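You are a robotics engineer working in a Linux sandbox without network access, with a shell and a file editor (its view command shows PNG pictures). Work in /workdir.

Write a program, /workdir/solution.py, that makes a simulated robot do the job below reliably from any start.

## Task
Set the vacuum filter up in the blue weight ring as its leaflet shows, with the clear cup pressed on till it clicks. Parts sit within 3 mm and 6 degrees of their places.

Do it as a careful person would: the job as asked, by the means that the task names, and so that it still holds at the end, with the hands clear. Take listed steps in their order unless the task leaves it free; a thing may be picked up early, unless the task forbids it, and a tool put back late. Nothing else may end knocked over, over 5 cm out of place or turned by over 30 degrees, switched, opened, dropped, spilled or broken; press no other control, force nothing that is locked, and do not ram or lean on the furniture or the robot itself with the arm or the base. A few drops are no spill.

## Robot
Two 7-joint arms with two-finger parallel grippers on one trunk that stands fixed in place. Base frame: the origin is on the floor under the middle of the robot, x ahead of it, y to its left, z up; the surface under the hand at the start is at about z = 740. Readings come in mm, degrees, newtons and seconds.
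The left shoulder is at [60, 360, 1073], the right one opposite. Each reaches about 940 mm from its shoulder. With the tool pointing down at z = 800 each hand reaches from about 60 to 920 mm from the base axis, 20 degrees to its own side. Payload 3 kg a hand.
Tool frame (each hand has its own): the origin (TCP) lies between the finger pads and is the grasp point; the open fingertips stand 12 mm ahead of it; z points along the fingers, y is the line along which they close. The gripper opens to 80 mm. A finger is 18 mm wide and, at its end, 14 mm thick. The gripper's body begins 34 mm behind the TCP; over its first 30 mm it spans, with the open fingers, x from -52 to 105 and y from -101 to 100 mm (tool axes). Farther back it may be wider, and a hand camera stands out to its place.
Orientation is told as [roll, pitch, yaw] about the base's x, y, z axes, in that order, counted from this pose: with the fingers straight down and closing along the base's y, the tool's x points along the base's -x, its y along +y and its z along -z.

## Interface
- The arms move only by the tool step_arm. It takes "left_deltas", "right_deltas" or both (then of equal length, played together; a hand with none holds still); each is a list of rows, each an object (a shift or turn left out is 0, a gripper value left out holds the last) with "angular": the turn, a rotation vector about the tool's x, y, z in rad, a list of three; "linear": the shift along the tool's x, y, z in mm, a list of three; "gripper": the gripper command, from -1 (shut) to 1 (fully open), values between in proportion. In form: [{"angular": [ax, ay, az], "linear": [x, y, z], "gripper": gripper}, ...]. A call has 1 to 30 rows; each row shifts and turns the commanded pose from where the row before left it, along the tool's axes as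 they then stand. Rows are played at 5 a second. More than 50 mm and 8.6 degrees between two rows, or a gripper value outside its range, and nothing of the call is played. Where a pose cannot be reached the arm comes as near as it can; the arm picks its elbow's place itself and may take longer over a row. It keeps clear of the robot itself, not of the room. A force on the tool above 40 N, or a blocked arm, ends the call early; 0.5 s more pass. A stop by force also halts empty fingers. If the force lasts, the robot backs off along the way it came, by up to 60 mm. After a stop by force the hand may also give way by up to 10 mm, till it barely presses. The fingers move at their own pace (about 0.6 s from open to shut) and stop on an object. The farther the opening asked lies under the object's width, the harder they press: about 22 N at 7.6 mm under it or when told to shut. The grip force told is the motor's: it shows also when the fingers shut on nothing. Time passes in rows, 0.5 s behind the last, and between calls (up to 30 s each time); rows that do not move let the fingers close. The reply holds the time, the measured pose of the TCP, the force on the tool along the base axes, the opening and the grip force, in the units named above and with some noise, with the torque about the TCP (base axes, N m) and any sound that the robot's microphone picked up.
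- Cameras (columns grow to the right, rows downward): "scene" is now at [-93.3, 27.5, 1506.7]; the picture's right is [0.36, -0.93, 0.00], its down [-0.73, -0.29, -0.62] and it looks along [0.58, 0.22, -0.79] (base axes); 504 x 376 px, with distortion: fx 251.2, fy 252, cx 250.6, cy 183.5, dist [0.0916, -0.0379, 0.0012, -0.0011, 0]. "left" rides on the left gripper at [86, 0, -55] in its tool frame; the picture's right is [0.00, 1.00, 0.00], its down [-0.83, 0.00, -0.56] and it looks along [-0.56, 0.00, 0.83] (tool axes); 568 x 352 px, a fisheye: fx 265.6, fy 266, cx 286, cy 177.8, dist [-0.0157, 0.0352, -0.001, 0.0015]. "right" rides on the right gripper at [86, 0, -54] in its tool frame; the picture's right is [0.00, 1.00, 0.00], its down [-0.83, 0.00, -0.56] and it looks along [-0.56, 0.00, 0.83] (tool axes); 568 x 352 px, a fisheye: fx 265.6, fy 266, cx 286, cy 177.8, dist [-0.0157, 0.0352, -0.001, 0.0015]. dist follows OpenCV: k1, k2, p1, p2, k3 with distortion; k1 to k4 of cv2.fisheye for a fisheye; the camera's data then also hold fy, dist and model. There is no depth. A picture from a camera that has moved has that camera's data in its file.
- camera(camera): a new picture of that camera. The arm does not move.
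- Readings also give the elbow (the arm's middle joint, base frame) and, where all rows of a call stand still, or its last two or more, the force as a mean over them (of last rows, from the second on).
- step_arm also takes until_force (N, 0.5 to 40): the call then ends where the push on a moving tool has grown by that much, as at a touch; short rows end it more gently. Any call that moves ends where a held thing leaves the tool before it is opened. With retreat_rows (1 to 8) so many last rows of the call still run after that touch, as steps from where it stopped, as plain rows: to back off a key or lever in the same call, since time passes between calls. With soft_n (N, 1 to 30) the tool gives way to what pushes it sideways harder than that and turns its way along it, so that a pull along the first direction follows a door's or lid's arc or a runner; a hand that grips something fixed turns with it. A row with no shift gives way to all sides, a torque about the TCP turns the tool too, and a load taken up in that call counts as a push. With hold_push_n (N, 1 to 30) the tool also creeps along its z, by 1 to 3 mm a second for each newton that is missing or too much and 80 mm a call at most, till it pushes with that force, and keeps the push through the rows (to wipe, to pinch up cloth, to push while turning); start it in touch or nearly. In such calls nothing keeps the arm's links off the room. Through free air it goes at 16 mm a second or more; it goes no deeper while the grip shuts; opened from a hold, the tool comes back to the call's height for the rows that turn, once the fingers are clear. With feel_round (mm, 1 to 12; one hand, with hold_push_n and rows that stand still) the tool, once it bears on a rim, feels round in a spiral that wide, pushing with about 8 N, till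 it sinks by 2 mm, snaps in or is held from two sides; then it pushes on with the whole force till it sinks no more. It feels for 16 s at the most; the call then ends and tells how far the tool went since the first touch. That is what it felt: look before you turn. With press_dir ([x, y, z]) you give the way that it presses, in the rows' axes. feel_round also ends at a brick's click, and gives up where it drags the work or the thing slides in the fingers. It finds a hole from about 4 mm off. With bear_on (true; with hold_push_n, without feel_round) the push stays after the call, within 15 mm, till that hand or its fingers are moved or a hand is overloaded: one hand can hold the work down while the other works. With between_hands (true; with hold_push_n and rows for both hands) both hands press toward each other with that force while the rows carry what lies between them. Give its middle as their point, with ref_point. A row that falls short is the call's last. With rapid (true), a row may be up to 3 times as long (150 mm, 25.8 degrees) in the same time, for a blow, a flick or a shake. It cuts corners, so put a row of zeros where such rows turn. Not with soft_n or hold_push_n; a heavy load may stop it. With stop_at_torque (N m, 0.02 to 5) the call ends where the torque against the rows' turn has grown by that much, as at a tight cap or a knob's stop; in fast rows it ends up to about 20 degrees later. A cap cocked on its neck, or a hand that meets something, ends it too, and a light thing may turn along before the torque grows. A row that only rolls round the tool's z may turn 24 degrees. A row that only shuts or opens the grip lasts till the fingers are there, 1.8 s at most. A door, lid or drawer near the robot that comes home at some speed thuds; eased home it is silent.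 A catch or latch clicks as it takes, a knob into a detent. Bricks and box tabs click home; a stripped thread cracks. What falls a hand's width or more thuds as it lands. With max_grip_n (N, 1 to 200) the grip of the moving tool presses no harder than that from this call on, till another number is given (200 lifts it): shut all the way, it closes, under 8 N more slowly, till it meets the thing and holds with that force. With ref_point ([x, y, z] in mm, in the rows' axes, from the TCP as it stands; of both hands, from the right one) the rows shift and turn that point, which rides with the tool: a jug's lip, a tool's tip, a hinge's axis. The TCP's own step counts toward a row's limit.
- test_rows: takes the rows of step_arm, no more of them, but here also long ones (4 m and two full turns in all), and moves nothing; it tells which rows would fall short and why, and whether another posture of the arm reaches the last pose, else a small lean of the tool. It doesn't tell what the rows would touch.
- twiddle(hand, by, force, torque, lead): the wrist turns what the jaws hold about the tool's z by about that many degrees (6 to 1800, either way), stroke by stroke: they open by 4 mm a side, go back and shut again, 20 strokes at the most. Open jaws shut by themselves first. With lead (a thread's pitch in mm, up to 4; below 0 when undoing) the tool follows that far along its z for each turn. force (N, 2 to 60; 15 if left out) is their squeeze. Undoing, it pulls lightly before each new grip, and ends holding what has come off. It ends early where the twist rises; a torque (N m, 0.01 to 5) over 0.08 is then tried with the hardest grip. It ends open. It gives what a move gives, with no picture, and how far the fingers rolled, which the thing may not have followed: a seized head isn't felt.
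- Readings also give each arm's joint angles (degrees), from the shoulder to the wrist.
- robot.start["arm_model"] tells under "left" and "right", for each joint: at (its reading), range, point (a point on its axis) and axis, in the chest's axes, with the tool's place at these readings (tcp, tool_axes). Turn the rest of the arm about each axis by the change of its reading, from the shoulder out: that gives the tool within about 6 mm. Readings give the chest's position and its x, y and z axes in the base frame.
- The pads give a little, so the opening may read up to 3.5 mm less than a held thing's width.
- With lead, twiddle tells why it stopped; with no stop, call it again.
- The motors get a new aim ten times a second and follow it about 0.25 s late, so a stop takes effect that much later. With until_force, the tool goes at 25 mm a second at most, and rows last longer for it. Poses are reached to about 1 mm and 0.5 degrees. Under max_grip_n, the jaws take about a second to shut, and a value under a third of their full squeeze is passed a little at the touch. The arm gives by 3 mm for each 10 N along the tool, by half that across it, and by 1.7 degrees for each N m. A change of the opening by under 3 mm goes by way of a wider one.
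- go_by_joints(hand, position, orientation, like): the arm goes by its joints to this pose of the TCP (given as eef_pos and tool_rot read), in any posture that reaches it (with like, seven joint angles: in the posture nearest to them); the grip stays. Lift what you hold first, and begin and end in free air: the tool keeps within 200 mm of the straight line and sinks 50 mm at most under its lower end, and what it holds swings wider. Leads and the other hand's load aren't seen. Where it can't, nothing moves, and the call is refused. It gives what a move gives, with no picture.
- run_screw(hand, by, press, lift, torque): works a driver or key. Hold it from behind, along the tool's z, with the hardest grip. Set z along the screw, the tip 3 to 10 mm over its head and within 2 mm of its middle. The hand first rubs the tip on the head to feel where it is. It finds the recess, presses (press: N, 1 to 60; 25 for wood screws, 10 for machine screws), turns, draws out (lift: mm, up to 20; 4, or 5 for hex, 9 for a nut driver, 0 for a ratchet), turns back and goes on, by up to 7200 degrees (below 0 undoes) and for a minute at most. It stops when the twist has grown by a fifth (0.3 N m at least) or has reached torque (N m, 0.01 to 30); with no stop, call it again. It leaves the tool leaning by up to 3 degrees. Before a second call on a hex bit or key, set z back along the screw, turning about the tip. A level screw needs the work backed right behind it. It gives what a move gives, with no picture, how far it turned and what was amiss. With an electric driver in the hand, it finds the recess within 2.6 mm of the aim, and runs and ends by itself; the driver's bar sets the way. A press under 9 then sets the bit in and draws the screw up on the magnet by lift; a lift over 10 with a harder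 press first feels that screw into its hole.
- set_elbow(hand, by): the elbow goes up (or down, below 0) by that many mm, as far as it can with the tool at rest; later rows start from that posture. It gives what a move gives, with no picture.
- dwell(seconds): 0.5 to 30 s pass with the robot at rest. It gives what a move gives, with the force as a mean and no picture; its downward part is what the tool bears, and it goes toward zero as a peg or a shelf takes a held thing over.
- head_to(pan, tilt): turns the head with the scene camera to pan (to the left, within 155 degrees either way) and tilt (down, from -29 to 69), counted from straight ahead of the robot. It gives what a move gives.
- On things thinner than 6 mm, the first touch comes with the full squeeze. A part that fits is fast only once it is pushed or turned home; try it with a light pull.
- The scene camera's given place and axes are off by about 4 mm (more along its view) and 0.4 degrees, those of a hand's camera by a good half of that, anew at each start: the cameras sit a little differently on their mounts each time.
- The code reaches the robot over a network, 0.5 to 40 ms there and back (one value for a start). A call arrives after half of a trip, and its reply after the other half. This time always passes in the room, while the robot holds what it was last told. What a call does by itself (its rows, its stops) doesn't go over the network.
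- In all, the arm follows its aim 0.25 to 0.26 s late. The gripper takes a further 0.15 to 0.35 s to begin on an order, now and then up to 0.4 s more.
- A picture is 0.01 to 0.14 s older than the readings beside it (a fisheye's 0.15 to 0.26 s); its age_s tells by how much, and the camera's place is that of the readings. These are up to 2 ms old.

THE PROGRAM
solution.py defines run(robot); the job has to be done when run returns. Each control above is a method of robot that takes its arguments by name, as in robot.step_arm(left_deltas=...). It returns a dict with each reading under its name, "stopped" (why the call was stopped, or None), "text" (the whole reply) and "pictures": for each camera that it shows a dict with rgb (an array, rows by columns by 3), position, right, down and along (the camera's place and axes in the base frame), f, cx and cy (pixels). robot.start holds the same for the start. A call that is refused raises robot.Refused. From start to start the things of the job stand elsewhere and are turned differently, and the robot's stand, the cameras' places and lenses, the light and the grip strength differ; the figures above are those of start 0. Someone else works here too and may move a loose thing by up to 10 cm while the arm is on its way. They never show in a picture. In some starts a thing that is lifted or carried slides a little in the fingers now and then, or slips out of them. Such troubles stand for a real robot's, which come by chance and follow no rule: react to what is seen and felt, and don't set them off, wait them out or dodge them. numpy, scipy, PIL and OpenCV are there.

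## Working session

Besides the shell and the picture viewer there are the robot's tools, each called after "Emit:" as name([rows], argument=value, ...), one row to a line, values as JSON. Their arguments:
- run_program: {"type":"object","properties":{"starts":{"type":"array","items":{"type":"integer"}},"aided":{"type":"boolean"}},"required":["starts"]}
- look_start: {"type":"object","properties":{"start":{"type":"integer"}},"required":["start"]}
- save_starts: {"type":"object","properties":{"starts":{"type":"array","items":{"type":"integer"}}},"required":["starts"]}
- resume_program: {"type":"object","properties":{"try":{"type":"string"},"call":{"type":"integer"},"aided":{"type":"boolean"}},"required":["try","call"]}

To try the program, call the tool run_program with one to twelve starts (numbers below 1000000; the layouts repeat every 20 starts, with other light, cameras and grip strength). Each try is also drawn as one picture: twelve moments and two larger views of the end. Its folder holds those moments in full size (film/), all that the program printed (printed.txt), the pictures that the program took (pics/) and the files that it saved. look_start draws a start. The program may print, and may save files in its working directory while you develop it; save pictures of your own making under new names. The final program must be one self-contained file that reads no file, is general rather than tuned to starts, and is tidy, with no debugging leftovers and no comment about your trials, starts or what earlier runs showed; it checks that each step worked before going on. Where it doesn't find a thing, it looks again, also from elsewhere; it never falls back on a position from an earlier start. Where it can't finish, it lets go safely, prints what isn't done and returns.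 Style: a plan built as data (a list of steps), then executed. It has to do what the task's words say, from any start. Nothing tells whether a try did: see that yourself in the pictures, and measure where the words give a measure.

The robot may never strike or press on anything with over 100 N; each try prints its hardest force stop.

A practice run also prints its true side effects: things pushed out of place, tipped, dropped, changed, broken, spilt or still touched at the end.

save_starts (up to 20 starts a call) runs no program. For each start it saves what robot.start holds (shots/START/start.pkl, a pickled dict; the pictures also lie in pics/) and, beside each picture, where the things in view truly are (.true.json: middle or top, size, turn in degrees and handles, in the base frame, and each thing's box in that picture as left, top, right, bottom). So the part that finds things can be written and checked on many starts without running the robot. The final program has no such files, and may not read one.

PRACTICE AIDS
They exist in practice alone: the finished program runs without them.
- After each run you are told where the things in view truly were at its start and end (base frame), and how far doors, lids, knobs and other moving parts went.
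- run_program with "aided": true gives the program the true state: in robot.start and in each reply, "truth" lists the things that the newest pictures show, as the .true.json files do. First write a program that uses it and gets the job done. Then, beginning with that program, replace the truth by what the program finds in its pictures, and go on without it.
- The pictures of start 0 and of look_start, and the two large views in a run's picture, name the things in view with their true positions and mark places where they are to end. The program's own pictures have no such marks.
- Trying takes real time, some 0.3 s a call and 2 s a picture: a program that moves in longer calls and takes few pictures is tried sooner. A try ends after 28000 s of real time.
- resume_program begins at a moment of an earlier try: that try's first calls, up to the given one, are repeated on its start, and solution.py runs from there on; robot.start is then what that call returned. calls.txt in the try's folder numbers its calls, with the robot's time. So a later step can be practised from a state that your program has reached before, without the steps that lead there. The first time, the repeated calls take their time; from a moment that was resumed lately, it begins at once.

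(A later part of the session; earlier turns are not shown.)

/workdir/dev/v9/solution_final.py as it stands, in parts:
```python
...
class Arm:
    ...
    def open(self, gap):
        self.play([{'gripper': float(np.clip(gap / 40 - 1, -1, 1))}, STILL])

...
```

Emit:
run_program(starts=[260,261,262,263,264,265,266,267,268,269])

```text
start 260: the program ran to its end; ended at 393 s after 285 calls; force stops 0; side effects: none; picture: runs/053_start260/film.png
truly, at the start (base frame, mm): flask weight ring middle [508.0, 156.0, 753.0], turned -25.0 degrees; side-arm flask middle [679.0, 49.0, 792.0], turned -92.0 degrees; rubber bung middle [430.0, 353.0, 751.0], turned -78.0 degrees; funnel base middle [625.0, -52.0, 776.0], turned -91.0 degrees; sieve plate middle [547.0, -50.0, 792.0], turned -91.0 degrees; filter disc middle [472.0, -49.0, 793.0], turned -91.0 degrees; funnel lid middle [366.0, 199.0, 753.0], turned 107.0 degrees; funnel cup middle [653.0, 155.0, 774.0], turned 59.0 degrees; exhaust poppet middle [526.0, 430.0, 757.0], turned -90.0 degrees; funnel stand middle [547.0, -50.0, 765.0], turned -91.0 degrees; exhaust cap middle [430.0, 560.0, 755.0], turned -90.0 degrees; pump vane middle [575.0, 430.0, 771.0], turned -90.0 degrees; drive coupling middle [495.0, 540.0, 750.0], turned -90.0 degrees; tails jar middle [520.0, -175.0, 761.0], turned -90.0 degrees; pump vane middle [622.0, 430.0, 771.0], turned -90.0 degrees; rotor stand middle [600.0, 430.0, 753.0], turned -90.0 degrees
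truly, at the end (base frame, mm): flask weight ring middle [508.0, 156.0, 753.0], turned -25.0 degrees; side-arm flask middle [508.0, 154.0, 800.0], turned -92.0 degrees; rubber bung middle [508.0, 156.0, 849.0], turned -88.0 degrees; funnel base middle [508.0, 156.0, 861.0], turned -81.0 degrees; sieve plate middle [508.0, 157.0, 886.0], turned -82.0 degrees; filter disc middle [509.0, 157.0, 891.0], turned -82.0 degrees; funnel lid middle [508.0, 157.0, 956.0], turned 107.0 degrees; funnel cup middle [508.0, 156.0, 916.0], turned 59.0 degrees; exhaust cap middle [430.0, 560.0, 755.0], turned -90.0 degrees; brown carton left bottom flap middle [428.0, -495.0, 748.0], turned to 0.0 degrees (shut 90.0, open 0.0); brown carton front bottom flap middle [424.0, -525.0, 742.0], turned to 0.0 degrees (shut 90.0, open 0.0); drive coupling middle [495.0, 540.0, 750.0], turned -90.0 degrees; exhaust poppet middle [526.0, 430.0, 757.0], turned -90.0 degrees; inlet strainer middle [430.0, 640.0, 752.0], turned -90.0 degrees; brown carton left wall middle [515.0, -495.0, 748.0], turned to 2.0 degrees (shut 90.0, open 0.0); brass thumb nut middle [495.0, 605.0, 748.0], turned -90.0 degrees
truly, parts that move: brown carton left bottom flap turns from 90 (shut) to 0 (open) degrees: 0 at the start, 0 to 0 on the way, 0 at the end; brown carton front bottom flap turns from 90 (shut) to 0 (open) degrees: 0 at the start, 0 to 0 on the way, 0 at the end; brown carton left wall turns from 90 (shut) to 0 (open) degrees: 2 at the start, 2 to 2 on the way, 2 at the end; brown carton back bottom flap turns from 90 (shut) to 0 (open) degrees: 0 at the start, 0 to 0 on the way, 0 at the end
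The vacuum filter is set up.

start 261: the program ran to its end; ended at 588 s after 427 calls; force stops 0; side effects: none; picture: runs/053_start261/film.png
truly, at the start (base frame, mm): flask weight ring middle [515.0, -54.0, 753.0], turned 176.0 degrees; side-arm flask middle [415.0, 103.0, 792.0], turned -68.0 degrees; rubber bung middle [311.0, -136.0, 751.0], turned 44.0 degrees; funnel base middle [589.0, -205.0, 776.0], turned -73.0 degrees; sieve plate middle [515.0, -228.0, 792.0], turned -73.0 degrees; filter disc middle [443.0, -251.0, 793.0], turned -73.0 degrees; funnel lid middle [340.0, 205.0, 753.0], turned 132.0 degrees; funnel cup middle [332.0, -44.0, 774.0], turned -104.0 degrees; shipping label middle [515.0, -450.0, 815.0], turned -90.0 degrees; funnel stand middle [515.0, -228.0, 765.0], turned -73.0 degrees; label feeder middle [541.0, -450.0, 777.0], turned -90.0 degrees; tails jar middle [420.0, -325.0, 761.0], turned -90.0 degrees; main jar middle [390.0, -405.0, 761.0], turned -90.0 degrees; heads jar middle [390.0, -485.0, 761.0], turned -90.0 degrees; slotted rotor middle [574.0, 280.0, 782.0], turned -90.0 degrees; pump vane middle [522.0, 280.0, 771.0], turned -90.0 degrees
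truly, at the end (base frame, mm): flask weight ring middle [515.0, -54.0, 753.0], turned 176.0 degrees; side-arm flask middle [515.0, -57.0, 800.0], turned -78.0 degrees; rubber bung middle [515.0, -54.0, 849.0], turned 54.0 degrees; funnel base middle [515.0, -54.0, 861.0], turned -63.0 degrees; sieve plate middle [516.0, -54.0, 886.0], turned -63.0 degrees; filter disc middle [515.0, -54.0, 891.0], turned -73.0 degrees; funnel lid middle [515.0, -54.0, 956.0], turned 112.0 degrees; funnel cup middle [515.0, -54.0, 916.0], turned -114.0 degrees; shipping label middle [515.0, -450.0, 815.0], turned -90.0 degrees; heads jar middle [390.0, -485.0, 761.0], turned -90.0 degrees; inlet strainer middle [330.0, 490.0, 752.0], turned -90.0 degrees; brass thumb nut middle [395.0, 515.0, 748.0], turned -90.0 degrees; main jar middle [390.0, -405.0, 761.0], turned -90.0 degrees; brass thumb nut middle [395.0, 455.0, 748.0], turned -90.0 degrees; exhaust cap middle [330.0, 410.0, 755.0], turned -90.0 degrees; cold pack middle [305.0, -440.0, 751.0], turned -90.0 degrees
truly, parts that move: brown carton left wall turns from 90 (shut) to 0 (open) degrees: 2 at the start, 2 to 2 on the way, 2 at the end; brown carton left bottom flap turns from 90 (shut) to 0 (open) degrees: 0 at the start, 0 to 0 on the way, 0 at the end
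Setback: the left hand has lost what it held
Setback: the bung is no longer where it was
The vacuum filter is set up.

start 262: the program ran to its end; ended at 476 s after 347 calls; force stops 0; side effects: none; picture: runs/053_start262/film.png
truly, at the start (base frame, mm): flask weight ring middle [513.0, 44.0, 753.0], turned 161.0 degrees; side-arm flask middle [653.0, 115.0, 792.0], turned 119.0 degrees; rubber bung middle [446.0, 236.0, 751.0], turned 96.0 degrees; funnel base middle [620.0, -134.0, 776.0], turned -89.0 degrees; sieve plate middle [542.0, -135.0, 792.0], turned -89.0 degrees; filter disc middle [467.0, -136.0, 793.0], turned -89.0 degrees; funnel lid middle [388.0, -143.0, 753.0], turned 91.0 degrees; funnel cup middle [339.0, 29.0, 774.0], turned 29.0 degrees; pump vane middle [525.0, 330.0, 771.0], turned -90.0 degrees; pump vane middle [572.0, 330.0, 771.0], turned -90.0 degrees; tails jar middle [470.0, -275.0, 761.0], turned -90.0 degrees; exhaust poppet middle [476.0, 330.0, 757.0], turned -90.0 degrees; shipping label middle [565.0, -400.0, 815.0], turned -90.0 degrees; slotted rotor middle [624.0, 330.0, 782.0], turned -90.0 degrees; rotor stand middle [550.0, 330.0, 753.0], turned -90.0 degrees; funnel stand middle [542.0, -135.0, 765.0], turned -89.0 degrees
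truly, at the end (base frame, mm): flask weight ring middle [513.0, 44.0, 753.0], turned 161.0 degrees; side-arm flask middle [513.0, 47.0, 800.0], turned 119.0 degrees; rubber bung middle [514.0, 44.0, 849.0], turned 69.0 degrees; funnel base middle [514.0, 44.0, 861.0], turned -79.0 degrees; filter disc middle [513.0, 44.0, 891.0], turned -80.0 degrees; funnel lid middle [514.0, 44.0, 956.0], turned 88.0 degrees; funnel cup middle [514.0, 44.0, 916.0], turned 39.0 degrees; exhaust cap middle [380.0, 460.0, 755.0], turned -90.0 degrees; inlet strainer middle [380.0, 540.0, 752.0], turned -90.0 degrees; heads jar middle [440.0, -435.0, 761.0], turned -90.0 degrees; brass thumb nut middle [445.0, 505.0, 748.0], turned -90.0 degrees; shipping label middle [565.0, -400.0, 815.0], turned -90.0 degrees; drive coupling middle [445.0, 440.0, 750.0], turned -90.0 degrees; brass thumb nut middle [445.0, 565.0, 748.0], turned -90.0 degrees; brown carton left bottom flap middle [378.0, -595.0, 748.0], turned to 0.0 degrees (shut 90.0, open 0.0); cold pack middle [355.0, -390.0, 751.0], turned -90.0 degrees
truly, parts that move: brown carton left bottom flap turns from 90 (shut) to 0 (open) degrees: 0 at the start, 0 to 0 on the way, 0 at the end; brown carton left wall turns from 90 (shut) to 0 (open) degrees: 2 at the start, 2 to 2 on the way, 2 at the end; brown carton front bottom flap turns from 90 (shut) to 0 (open) degrees: 0 at the start, 0 to 0 on the way, 0 at the end
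Setback: the flask is no longer where it was
The vacuum filter is set up.

start 263: the program ran to its end; ended at 379 s after 284 calls; force stops 0; side effects: none; picture: runs/053_start263/film.png
truly, at the start (base frame, mm): flask weight ring middle [542.0, -42.0, 753.0], turned -71.0 degrees; side-arm flask middle [427.0, 104.0, 792.0], turned 29.0 degrees; rubber bung middle [421.0, -87.0, 751.0], turned -22.0 degrees; funnel base middle [592.0, -215.0, 776.0], turned -98.0 degrees; sieve plate middle [515.0, -204.0, 792.0], turned -98.0 degrees; filter disc middle [441.0, -193.0, 793.0], turned -98.0 degrees; funnel lid middle [320.0, 135.0, 753.0], turned -162.0 degrees; funnel cup middle [318.0, -93.0, 774.0], turned 64.0 degrees; slotted rotor middle [574.0, 280.0, 782.0], turned -90.0 degrees; shipping label middle [515.0, -450.0, 815.0], turned -90.0 degrees; pump vane middle [522.0, 280.0, 771.0], turned -90.0 degrees; funnel stand middle [515.0, -204.0, 765.0], turned -98.0 degrees; label feeder middle [541.0, -450.0, 777.0], turned -90.0 degrees; pump vane middle [475.0, 280.0, 771.0], turned -90.0 degrees; rotary vane stage leaflet middle [779.0, 470.0, 873.0], turned -90.0 degrees; rotor stand middle [500.0, 280.0, 753.0], turned -90.0 degrees
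truly, at the end (base frame, mm): flask weight ring middle [542.0, -42.0, 753.0], turned -71.0 degrees; side-arm flask middle [543.0, -41.0, 800.0], turned 18.0 degrees; rubber bung middle [542.0, -42.0, 849.0], turned -32.0 degrees; funnel base middle [542.0, -42.0, 861.0], turned -87.0 degrees; filter disc middle [541.0, -41.0, 891.0], turned -89.0 degrees; funnel lid middle [541.0, -42.0, 956.0], turned -168.0 degrees; funnel cup middle [542.0, -42.0, 916.0], turned 74.0 degrees; shipping label middle [515.0, -450.0, 815.0], turned -90.0 degrees; heads jar middle [390.0, -485.0, 761.0], turned -90.0 degrees; inlet strainer middle [330.0, 490.0, 752.0], turned -90.0 degrees; brass thumb nut middle [395.0, 515.0, 748.0], turned -90.0 degrees; brass thumb nut middle [395.0, 455.0, 748.0], turned -90.0 degrees; main jar middle [390.0, -405.0, 761.0], turned -90.0 degrees; exhaust cap middle [330.0, 410.0, 755.0], turned -90.0 degrees; cold pack middle [305.0, -440.0, 751.0], turned -90.0 degrees; drive coupling middle [395.0, 390.0, 750.0], turned -90.0 degrees
truly, parts that move: brown carton left wall turns from 90 (shut) to 0 (open) degrees: 2 at the start, 2 to 2 on the way, 2 at the end; brown carton left bottom flap turns from 90 (shut) to 0 (open) degrees: 0 at the start, 0 to 0 on the way, 0 at the end
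The vacuum filter is set up.

start 264: the program ran to its end; ended at 545 s after 392 calls; force stops 0; side effects: none; picture: runs/053_start264/film.png
truly, at the start (base frame, mm): flask weight ring middle [316.0, 46.0, 753.0], turned -24.0 degrees; side-arm flask middle [486.0, 38.0, 792.0], turned 51.0 degrees; rubber bung middle [286.0, -118.0, 751.0], turned -86.0 degrees; funnel base middle [585.0, -111.0, 776.0], turned -84.0 degrees; sieve plate middle [508.0, -119.0, 792.0], turned -84.0 degrees; filter disc middle [433.0, -127.0, 793.0], turned -84.0 degrees; funnel lid middle [360.0, 211.0, 753.0], turned 94.0 degrees; funnel cup middle [619.0, 93.0, 774.0], turned 44.0 degrees; shipping label middle [515.0, -400.0, 815.0], turned -90.0 degrees; pump vane middle [522.0, 330.0, 771.0], turned -90.0 degrees; pump vane middle [475.0, 330.0, 771.0], turned -90.0 degrees; slotted rotor middle [574.0, 330.0, 782.0], turned -90.0 degrees; label feeder middle [541.0, -400.0, 777.0], turned -90.0 degrees; exhaust poppet middle [426.0, 330.0, 757.0], turned -90.0 degrees; rotor stand middle [500.0, 330.0, 753.0], turned -90.0 degrees; funnel stand middle [508.0, -119.0, 765.0], turned -84.0 degrees
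truly, at the end (base frame, mm): flask weight ring middle [316.0, 46.0, 753.0], turned -24.0 degrees; side-arm flask middle [317.0, 48.0, 800.0], turned 61.0 degrees; rubber bung middle [316.0, 45.0, 849.0], turned -86.0 degrees; funnel base middle [316.0, 45.0, 861.0], turned -74.0 degrees; sieve plate middle [317.0, 45.0, 886.0], turned -74.0 degrees; filter disc middle [317.0, 46.0, 891.0], turned -74.0 degrees; funnel lid middle [316.0, 46.0, 956.0], turned 64.0 degrees; funnel cup middle [316.0, 45.0, 916.0], turned 54.0 degrees; shipping label middle [515.0, -400.0, 815.0], turned -90.0 degrees; heads jar middle [390.0, -435.0, 761.0], turned -90.0 degrees; exhaust cap middle [330.0, 460.0, 755.0], turned -90.0 degrees; brass thumb nut middle [395.0, 505.0, 748.0], turned -90.0 degrees; inlet strainer middle [330.0, 540.0, 752.0], turned -90.0 degrees; drive coupling middle [395.0, 440.0, 750.0], turned -90.0 degrees; brass thumb nut middle [395.0, 565.0, 748.0], turned -90.0 degrees; pump block middle [490.0, 520.0, 775.0], turned -90.0 degrees
truly, parts that move: brown carton left wall turns from 90 (shut) to 0 (open) degrees: 2 at the start, 2 to 2 on the way, 2 at the end; brown carton left bottom flap turns from 90 (shut) to 0 (open) degrees: 0 at the start, 0 to 0 on the way, 0 at the end
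Setback: the cup is no longer where it was
The vacuum filter is set up.

start 265: the program ran to its end; ended at 605 s after 438 calls; force stops 0; side effects: none; picture: runs/053_start265/film.png
truly, at the start (base frame, mm): flask weight ring middle [434.0, -119.0, 753.0], turned 11.0 degrees; side-arm flask middle [576.0, -68.0, 792.0], turned 144.0 degrees; rubber bung middle [287.0, -148.0, 751.0], turned 5.0 degrees; funnel base middle [592.0, -287.0, 776.0], turned -99.0 degrees; sieve plate middle [515.0, -275.0, 792.0], turned -99.0 degrees; filter disc middle [441.0, -263.0, 793.0], turned -99.0 degrees; funnel lid middle [311.0, 207.0, 753.0], turned -125.0 degrees; funnel cup middle [393.0, 68.0, 774.0], turned -92.0 degrees; slotted rotor middle [574.0, 230.0, 782.0], turned -90.0 degrees; pump vane middle [522.0, 230.0, 771.0], turned -90.0 degrees; vacuum filter leaflet middle [758.0, -45.0, 873.0], turned -89.0 degrees; shipping label middle [515.0, -500.0, 815.0], turned -90.0 degrees; pump vane middle [475.0, 230.0, 771.0], turned -90.0 degrees; tails jar middle [420.0, -375.0, 761.0], turned -90.0 degrees; rotor stand middle [500.0, 230.0, 753.0], turned -90.0 degrees; funnel stand middle [515.0, -275.0, 765.0], turned -99.0 degrees
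truly, at the end (base frame, mm): flask weight ring middle [434.0, -119.0, 753.0], turned 11.0 degrees; side-arm flask middle [433.0, -118.0, 800.0], turned 144.0 degrees; rubber bung middle [434.0, -119.0, 849.0], turned -4.0 degrees; funnel base middle [434.0, -120.0, 861.0], turned -89.0 degrees; filter disc middle [433.0, -120.0, 891.0], turned -99.0 degrees; funnel lid middle [434.0, -120.0, 956.0], turned -161.0 degrees; funnel cup middle [434.0, -120.0, 916.0], turned -103.0 degrees; shipping label middle [515.0, -500.0, 815.0], turned -90.0 degrees; heads jar middle [390.0, -535.0, 761.0], turned -90.0 degrees; main jar middle [390.0, -455.0, 761.0], turned -90.0 degrees; brass thumb nut middle [395.0, 465.0, 748.0], turned -90.0 degrees; inlet strainer middle [330.0, 440.0, 752.0], turned -90.0 degrees; cold pack middle [305.0, -490.0, 751.0], turned -90.0 degrees; brass thumb nut middle [395.0, 405.0, 748.0], turned -90.0 degrees; stator cover middle [370.0, 580.0, 750.0], turned -90.0 degrees; tails jar middle [420.0, -375.0, 761.0], turned -90.0 degrees
truly, parts that move: brown carton left wall turns from 90 (shut) to 0 (open) degrees: 2 at the start, 2 to 2 on the way, 2 at the end; brown carton left bottom flap turns from 90 (shut) to 0 (open) degrees: 0 at the start, 0 to 0 on the way, 0 at the end
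Setback: the right hand has lost what it held
Setback: the left hand has lost what it held
The vacuum filter is set up.

start 266: the program ran to its end; ended at 419 s after 327 calls; force stops 0; side effects: none; picture: runs/053_start266/film.png
truly, at the start (base frame, mm): flask weight ring middle [615.0, -116.0, 753.0], turned -98.0 degrees; side-arm flask middle [491.0, -196.0, 792.0], turned 82.0 degrees; rubber bung middle [735.0, -180.0, 751.0], turned 161.0 degrees; funnel base middle [753.0, -292.0, 776.0], turned -96.0 degrees; sieve plate middle [676.0, -284.0, 792.0], turned -96.0 degrees; filter disc middle [601.0, -275.0, 793.0], turned -96.0 degrees; funnel lid middle [533.0, 54.0, 753.0], turned -136.0 degrees; funnel cup middle [747.0, -18.0, 774.0], turned -97.0 degrees; pump vane middle [625.0, 230.0, 771.0], turned -90.0 degrees; exhaust poppet middle [576.0, 230.0, 757.0], turned -90.0 degrees; pump vane middle [672.0, 230.0, 771.0], turned -90.0 degrees; tails jar middle [570.0, -375.0, 761.0], turned -90.0 degrees; rotor stand middle [650.0, 230.0, 753.0], turned -90.0 degrees; shipping label middle [665.0, -500.0, 815.0], turned -90.0 degrees; main jar middle [540.0, -455.0, 761.0], turned -90.0 degrees; slotted rotor middle [724.0, 230.0, 782.0], turned -90.0 degrees
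truly, at the end (base frame, mm): flask weight ring middle [615.0, -116.0, 753.0], turned -98.0 degrees; side-arm flask middle [615.0, -113.0, 800.0], turned 82.0 degrees; rubber bung middle [615.0, -116.0, 849.0], turned -159.0 degrees; funnel base middle [615.0, -116.0, 861.0], turned -87.0 degrees; sieve plate middle [615.0, -115.0, 886.0], turned -88.0 degrees; filter disc middle [615.0, -116.0, 891.0], turned -98.0 degrees; funnel lid middle [615.0, -115.0, 956.0], turned -146.0 degrees; funnel cup middle [615.0, -116.0, 916.0], turned -86.0 degrees; cold pack middle [455.0, -490.0, 751.0], turned -90.0 degrees; inlet strainer middle [480.0, 440.0, 752.0], turned -90.0 degrees; heads jar middle [540.0, -535.0, 761.0], turned -90.0 degrees; main jar middle [540.0, -455.0, 761.0], turned -90.0 degrees; exhaust cap middle [480.0, 360.0, 755.0], turned -90.0 degrees; brass thumb nut middle [545.0, 465.0, 748.0], turned -90.0 degrees; stator cover middle [520.0, 580.0, 750.0], turned -90.0 degrees; brass thumb nut middle [545.0, 405.0, 748.0], turned -90.0 degrees
truly, parts that move: brown carton left bottom flap turns from 90 (shut) to 0 (open) degrees: 0 at the start, 0 to 0 on the way, 0 at the end; brown carton front bottom flap turns from 90 (shut) to 0 (open) degrees: 0 at the start, 0 to 0 on the way, 0 at the end
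The vacuum filter is set up.

start 267: the program ran to its end; ended at 452 s after 315 calls; force stops 0; side effects: none; picture: runs/053_start267/film.png
truly, at the start (base frame, mm): flask weight ring middle [609.0, 42.0, 753.0], turned -10.0 degrees; side-arm flask middle [744.0, 168.0, 792.0], turned 81.0 degrees; rubber bung middle [483.0, 148.0, 751.0], turned 13.0 degrees; funnel base middle [635.0, -128.0, 776.0], turned -92.0 degrees; sieve plate middle [557.0, -126.0, 792.0], turned -92.0 degrees; filter disc middle [482.0, -124.0, 793.0], turned -92.0 degrees; funnel lid middle [539.0, 278.0, 753.0], turned 12.0 degrees; funnel cup middle [594.0, 174.0, 774.0], turned -34.0 degrees; funnel stand middle [557.0, -126.0, 765.0], turned -92.0 degrees; tails jar middle [570.0, -225.0, 761.0], turned -90.0 degrees; shipping label middle [665.0, -350.0, 815.0], turned -90.0 degrees; main jar middle [540.0, -305.0, 761.0], turned -90.0 degrees; pump vane middle [625.0, 380.0, 771.0], turned -90.0 degrees; pump vane middle [672.0, 380.0, 771.0], turned -90.0 degrees; slotted rotor middle [724.0, 380.0, 782.0], turned -90.0 degrees; exhaust poppet middle [576.0, 380.0, 757.0], turned -90.0 degrees
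truly, at the end (base frame, mm): flask weight ring middle [609.0, 42.0, 753.0], turned -10.0 degrees; side-arm flask middle [611.0, 44.0, 800.0], turned 71.0 degrees; rubber bung middle [610.0, 42.0, 849.0], turned 13.0 degrees; funnel base middle [610.0, 42.0, 861.0], turned -82.0 degrees; filter disc middle [609.0, 42.0, 891.0], turned -81.0 degrees; funnel lid middle [609.0, 41.0, 956.0], turned -18.0 degrees; funnel cup middle [610.0, 42.0, 916.0], turned -33.0 degrees; exhaust cap middle [480.0, 510.0, 755.0], turned -90.0 degrees; brown carton left bottom flap middle [478.0, -545.0, 748.0], turned to 0.0 degrees (shut 90.0, open 0.0); inlet strainer middle [480.0, 590.0, 752.0], turned -90.0 degrees; brown carton front bottom flap middle [474.0, -575.0, 742.0], turned to 0.0 degrees (shut 90.0, open 0.0); drive coupling middle [545.0, 490.0, 750.0], turned -90.0 degrees; brass thumb nut middle [545.0, 555.0, 748.0], turned -90.0 degrees; cold pack middle [455.0, -340.0, 751.0], turned -90.0 degrees; heads jar middle [540.0, -385.0, 761.0], turned -90.0 degrees; brown carton left wall middle [565.0, -545.0, 748.0], turned to 2.0 degrees (shut 90.0, open 0.0)
truly, parts that move: brown carton left bottom flap turns from 90 (shut) to 0 (open) degrees: 0 at the start, 0 to 0 on the way, 0 at the end; brown carton front bottom flap turns from 90 (shut) to 0 (open) degrees: 0 at the start, 0 to 0 on the way, 0 at the end; brown carton left wall turns from 90 (shut) to 0 (open) degrees: 2 at the start, 2 to 2 on the way, 2 at the end
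Setback: the flask is no longer where it was
The vacuum filter is set up.

start 268: the program ran to its end; ended at 408 s after 303 calls; force stops 0; side effects: none; picture: runs/053_start268/film.png
truly, at the start (base frame, mm): flask weight ring middle [489.0, -50.0, 753.0], turned 165.0 degrees; side-arm flask middle [662.0, 4.0, 792.0], turned -168.0 degrees; rubber bung middle [731.0, -183.0, 751.0], turned -4.0 degrees; funnel base middle [661.0, -251.0, 776.0], turned -103.0 degrees; sieve plate middle [585.0, -233.0, 792.0], turned -103.0 degrees; filter disc middle [512.0, -216.0, 793.0], turned -103.0 degrees; funnel lid middle [512.0, 112.0, 753.0], turned -44.0 degrees; funnel cup middle [613.0, 139.0, 774.0], turned 76.0 degrees; main jar middle [540.0, -405.0, 761.0], turned -90.0 degrees; tails jar middle [570.0, -325.0, 761.0], turned -90.0 degrees; cold pack middle [455.0, -440.0, 751.0], turned -90.0 degrees; shipping label middle [665.0, -450.0, 815.0], turned -90.0 degrees; pump vane middle [625.0, 280.0, 771.0], turned -90.0 degrees; heads jar middle [540.0, -485.0, 761.0], turned -90.0 degrees; funnel stand middle [585.0, -233.0, 765.0], turned -103.0 degrees; exhaust poppet middle [576.0, 280.0, 757.0], turned -90.0 degrees
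truly, at the end (base frame, mm): flask weight ring middle [489.0, -50.0, 753.0], turned 165.0 degrees; side-arm flask middle [486.0, -50.0, 800.0], turned -177.0 degrees; rubber bung middle [489.0, -50.0, 849.0], turned 15.0 degrees; funnel base middle [489.0, -51.0, 861.0], turned -83.0 degrees; filter disc middle [490.0, -51.0, 891.0], turned -83.0 degrees; funnel lid middle [489.0, -51.0, 956.0], turned -44.0 degrees; funnel cup middle [489.0, -51.0, 916.0], turned 76.0 degrees; cold pack middle [455.0, -440.0, 751.0], turned -90.0 degrees; inlet strainer middle [480.0, 490.0, 752.0], turned -90.0 degrees; exhaust cap middle [480.0, 410.0, 755.0], turned -90.0 degrees; heads jar middle [540.0, -485.0, 761.0], turned -90.0 degrees; main jar middle [540.0, -405.0, 761.0], turned -90.0 degrees; brass thumb nut middle [545.0, 515.0, 748.0], turned -90.0 degrees; brown carton left bottom flap middle [478.0, -645.0, 748.0], turned to 0.0 degrees (shut 90.0, open 0.0); brass thumb nut middle [545.0, 455.0, 748.0], turned -90.0 degrees; drive coupling middle [545.0, 390.0, 750.0], turned -90.0 degrees
truly, parts that move: brown carton left bottom flap turns from 90 (shut) to 0 (open) degrees: 0 at the start, 0 to 0 on the way, 0 at the end; brown carton front bottom flap turns from 90 (shut) to 0 (open) degrees: 0 at the start, 0 to 0 on the way, 0 at the end; brown carton left wall turns from 90 (shut) to 0 (open) degrees: 2 at the start, 2 to 2 on the way, 2 at the end
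The vacuum filter is set up.

start 269: the program ran to its end; ended at 390 s after 295 calls; force stops 0; side effects: none; picture: runs/053_start269/film.png
truly, at the start (base frame, mm): flask weight ring middle [570.0, 90.0, 753.0], turned -101.0 degrees; side-arm flask middle [731.0, 105.0, 792.0], turned -130.0 degrees; rubber bung middle [384.0, 270.0, 751.0], turned 166.0 degrees; funnel base middle [591.0, -61.0, 776.0], turned -61.0 degrees; sieve plate middle [523.0, -99.0, 792.0], turned -61.0 degrees; filter disc middle [457.0, -135.0, 793.0], turned -61.0 degrees; funnel lid middle [474.0, 259.0, 753.0], turned 150.0 degrees; funnel cup middle [441.0, 146.0, 774.0], turned -54.0 degrees; pump vane middle [575.0, 380.0, 771.0], turned -90.0 degrees; exhaust poppet middle [526.0, 380.0, 757.0], turned -90.0 degrees; pump vane middle [622.0, 380.0, 771.0], turned -90.0 degrees; drive coupling middle [495.0, 490.0, 750.0], turned -90.0 degrees; exhaust cap middle [430.0, 510.0, 755.0], turned -90.0 degrees; rotor stand middle [600.0, 380.0, 753.0], turned -90.0 degrees; slotted rotor middle [674.0, 380.0, 782.0], turned -90.0 degrees; brass thumb nut middle [495.0, 555.0, 748.0], turned -90.0 degrees
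truly, at the end (base frame, mm): flask weight ring middle [570.0, 90.0, 753.0], turned -101.0 degrees; side-arm flask middle [569.0, 87.0, 800.0], turned -130.0 degrees; rubber bung middle [571.0, 89.0, 849.0], turned 167.0 degrees; funnel base middle [571.0, 90.0, 861.0], turned -61.0 degrees; filter disc middle [571.0, 90.0, 891.0], turned -53.0 degrees; funnel lid middle [571.0, 90.0, 956.0], turned 130.0 degrees; funnel cup middle [571.0, 90.0, 916.0], turned -54.0 degrees; exhaust cap middle [430.0, 510.0, 755.0], turned -90.0 degrees; brown carton left bottom flap middle [428.0, -545.0, 748.0], turned to 0.0 degrees (shut 90.0, open 0.0); inlet strainer middle [430.0, 590.0, 752.0], turned -90.0 degrees; brown carton front bottom flap middle [424.0, -575.0, 742.0], turned to 0.0 degrees (shut 90.0, open 0.0); drive coupling middle [495.0, 490.0, 750.0], turned -90.0 degrees; heads jar middle [490.0, -385.0, 761.0], turned -90.0 degrees; brass thumb nut middle [495.0, 555.0, 748.0], turned -90.0 degrees; brown carton left wall middle [515.0, -545.0, 748.0], turned to 2.0 degrees (shut 90.0, open 0.0); cold pack middle [405.0, -340.0, 751.0], turned -90.0 degrees
truly, parts that move: brown carton left bottom flap turns from 90 (shut) to 0 (open) degrees: 0 at the start, 0 to 0 on the way, 0 at the end; brown carton front bottom flap turns from 90 (shut) to 0 (open) degrees: 0 at the start, 0 to 0 on the way, 0 at the end; brown carton left wall turns from 90 (shut) to 0 (open) degrees: 2 at the start, 2 to 2 on the way, 2 at the end
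The vacuum filter is set up.
```

```bash
cd /workdir && cmp solution.py dev/v9/solution_final.py && echo "same as tested build" && wc -l solution.py && python3 -c "import ast;ast.parse(open('solution.py').read());print('parses')" && ls -la --time-style=full-iso solution.py && ls -lad --time-style=full-iso runs/053* && ls runs | tail -3 && ls runs/053* && echo '--- file access / truth use:' && (grep -nE "\bopen\(|imread|imwrite|np\.(load|save)|pickle|truth" solution.py || echo none)
```

```text
same as tested build
1674 solution.py
parses
-rw-r--r-- 1 agent agent 81924 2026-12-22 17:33:17.542875284 +0000 solution.py
drwxr-xr-x 4 agent agent 4096 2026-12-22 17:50:11.825578301 +0000 runs/053_start260
drwxr-xr-x 4 agent agent 4096 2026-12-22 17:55:56.997592860 +0000 runs/053_start261
drwxr-xr-x 4 agent agent 4096 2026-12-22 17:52:54.401585158 +0000 runs/053_start262
drwxr-xr-x 4 agent agent 4096 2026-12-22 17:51:17.001581050 +0000 runs/053_start263
drwxr-xr-x 4 agent agent 4096 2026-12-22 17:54:49.781590025 +0000 runs/053_start264
drwxr-xr-x 4 agent agent 4096 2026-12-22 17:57:11.817596016 +0000 runs/053_start265
drwxr-xr-x 4 agent agent 4096 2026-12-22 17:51:37.841581929 +0000 runs/053_start266
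drwxr-xr-x 4 agent agent 4096 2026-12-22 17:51:58.565582803 +0000 runs/053_start267
drwxr-xr-x 4 agent agent 4096 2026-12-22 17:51:06.129580592 +0000 runs/053_start268
drwxr-xr-x 4 agent agent 4096 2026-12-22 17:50:07.745578129 +0000 runs/053_start269
053_start267
053_start268
053_start269
runs/053_start260:
calls.txt
film
film.png
pics
printed.txt
solution.py

runs/053_start261:
calls.txt
film
film.png
pics
printed.txt
solution.py

runs/053_start262:
calls.txt
film
film.png
pics
printed.txt
solution.py

runs/053_start263:
calls.txt
film
film.png
pics
printed.txt
solution.py

runs/053_start264:
calls.txt
film
film.png
pics
printed.txt
solution.py

runs/053_start265:
calls.txt
film
film.png
pics
printed.txt
solution.py

runs/053_start266:
calls.txt
film
film.png
pics
printed.txt
solution.py

runs/053_start267:
calls.txt
film
film.png
pics
printed.txt
solution.py

runs/053_start268:
calls.txt
film
film.png
pics
printed.txt
solution.py

runs/053_start269:
calls.txt
film
film.png
pics
printed.txt
solution.py
--- file access / truth use:
838:    def open(self, gap):
1127:        arm.open(80)
1342:    hold.arm.open(max(roomy, default=hold.least_opening))
1411:    hold.arm.open(hold.opening)
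1478:    arm.open(80)
1586:            arm.open(80)
1589:            arm.open(80)
1603:                arm.open(arm.gap + 16)
1606:            arm.open(80)
```

```bash
cd /workdir && for f in $(find runs/053* -name printed.txt | sort); do echo "== $f"; tail -n 8 "$f"; done
```

```text
== runs/053_start260/printed.txt
The vacuum filter is set up.
== runs/053_start261/printed.txt
Setback: the left hand has lost what it held
Setback: the bung is no longer where it was
The vacuum filter is set up.
== runs/053_start262/printed.txt
Setback: the flask is no longer where it was
The vacuum filter is set up.
== runs/053_start263/printed.txt
The vacuum filter is set up.
== runs/053_start264/printed.txt
Setback: the cup is no longer where it was
The vacuum filter is set up.
== runs/053_start265/printed.txt
Setback: the right hand has lost what it held
Setback: the left hand has lost what it held
The vacuum filter is set up.
== runs/053_start266/printed.txt
The vacuum filter is set up.
== runs/053_start267/printed.txt
Setback: the flask is no longer where it was
The vacuum filter is set up.
== runs/053_start268/printed.txt
The vacuum filter is set up.
== runs/053_start269/printed.txt
The vacuum filter is set up.
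```

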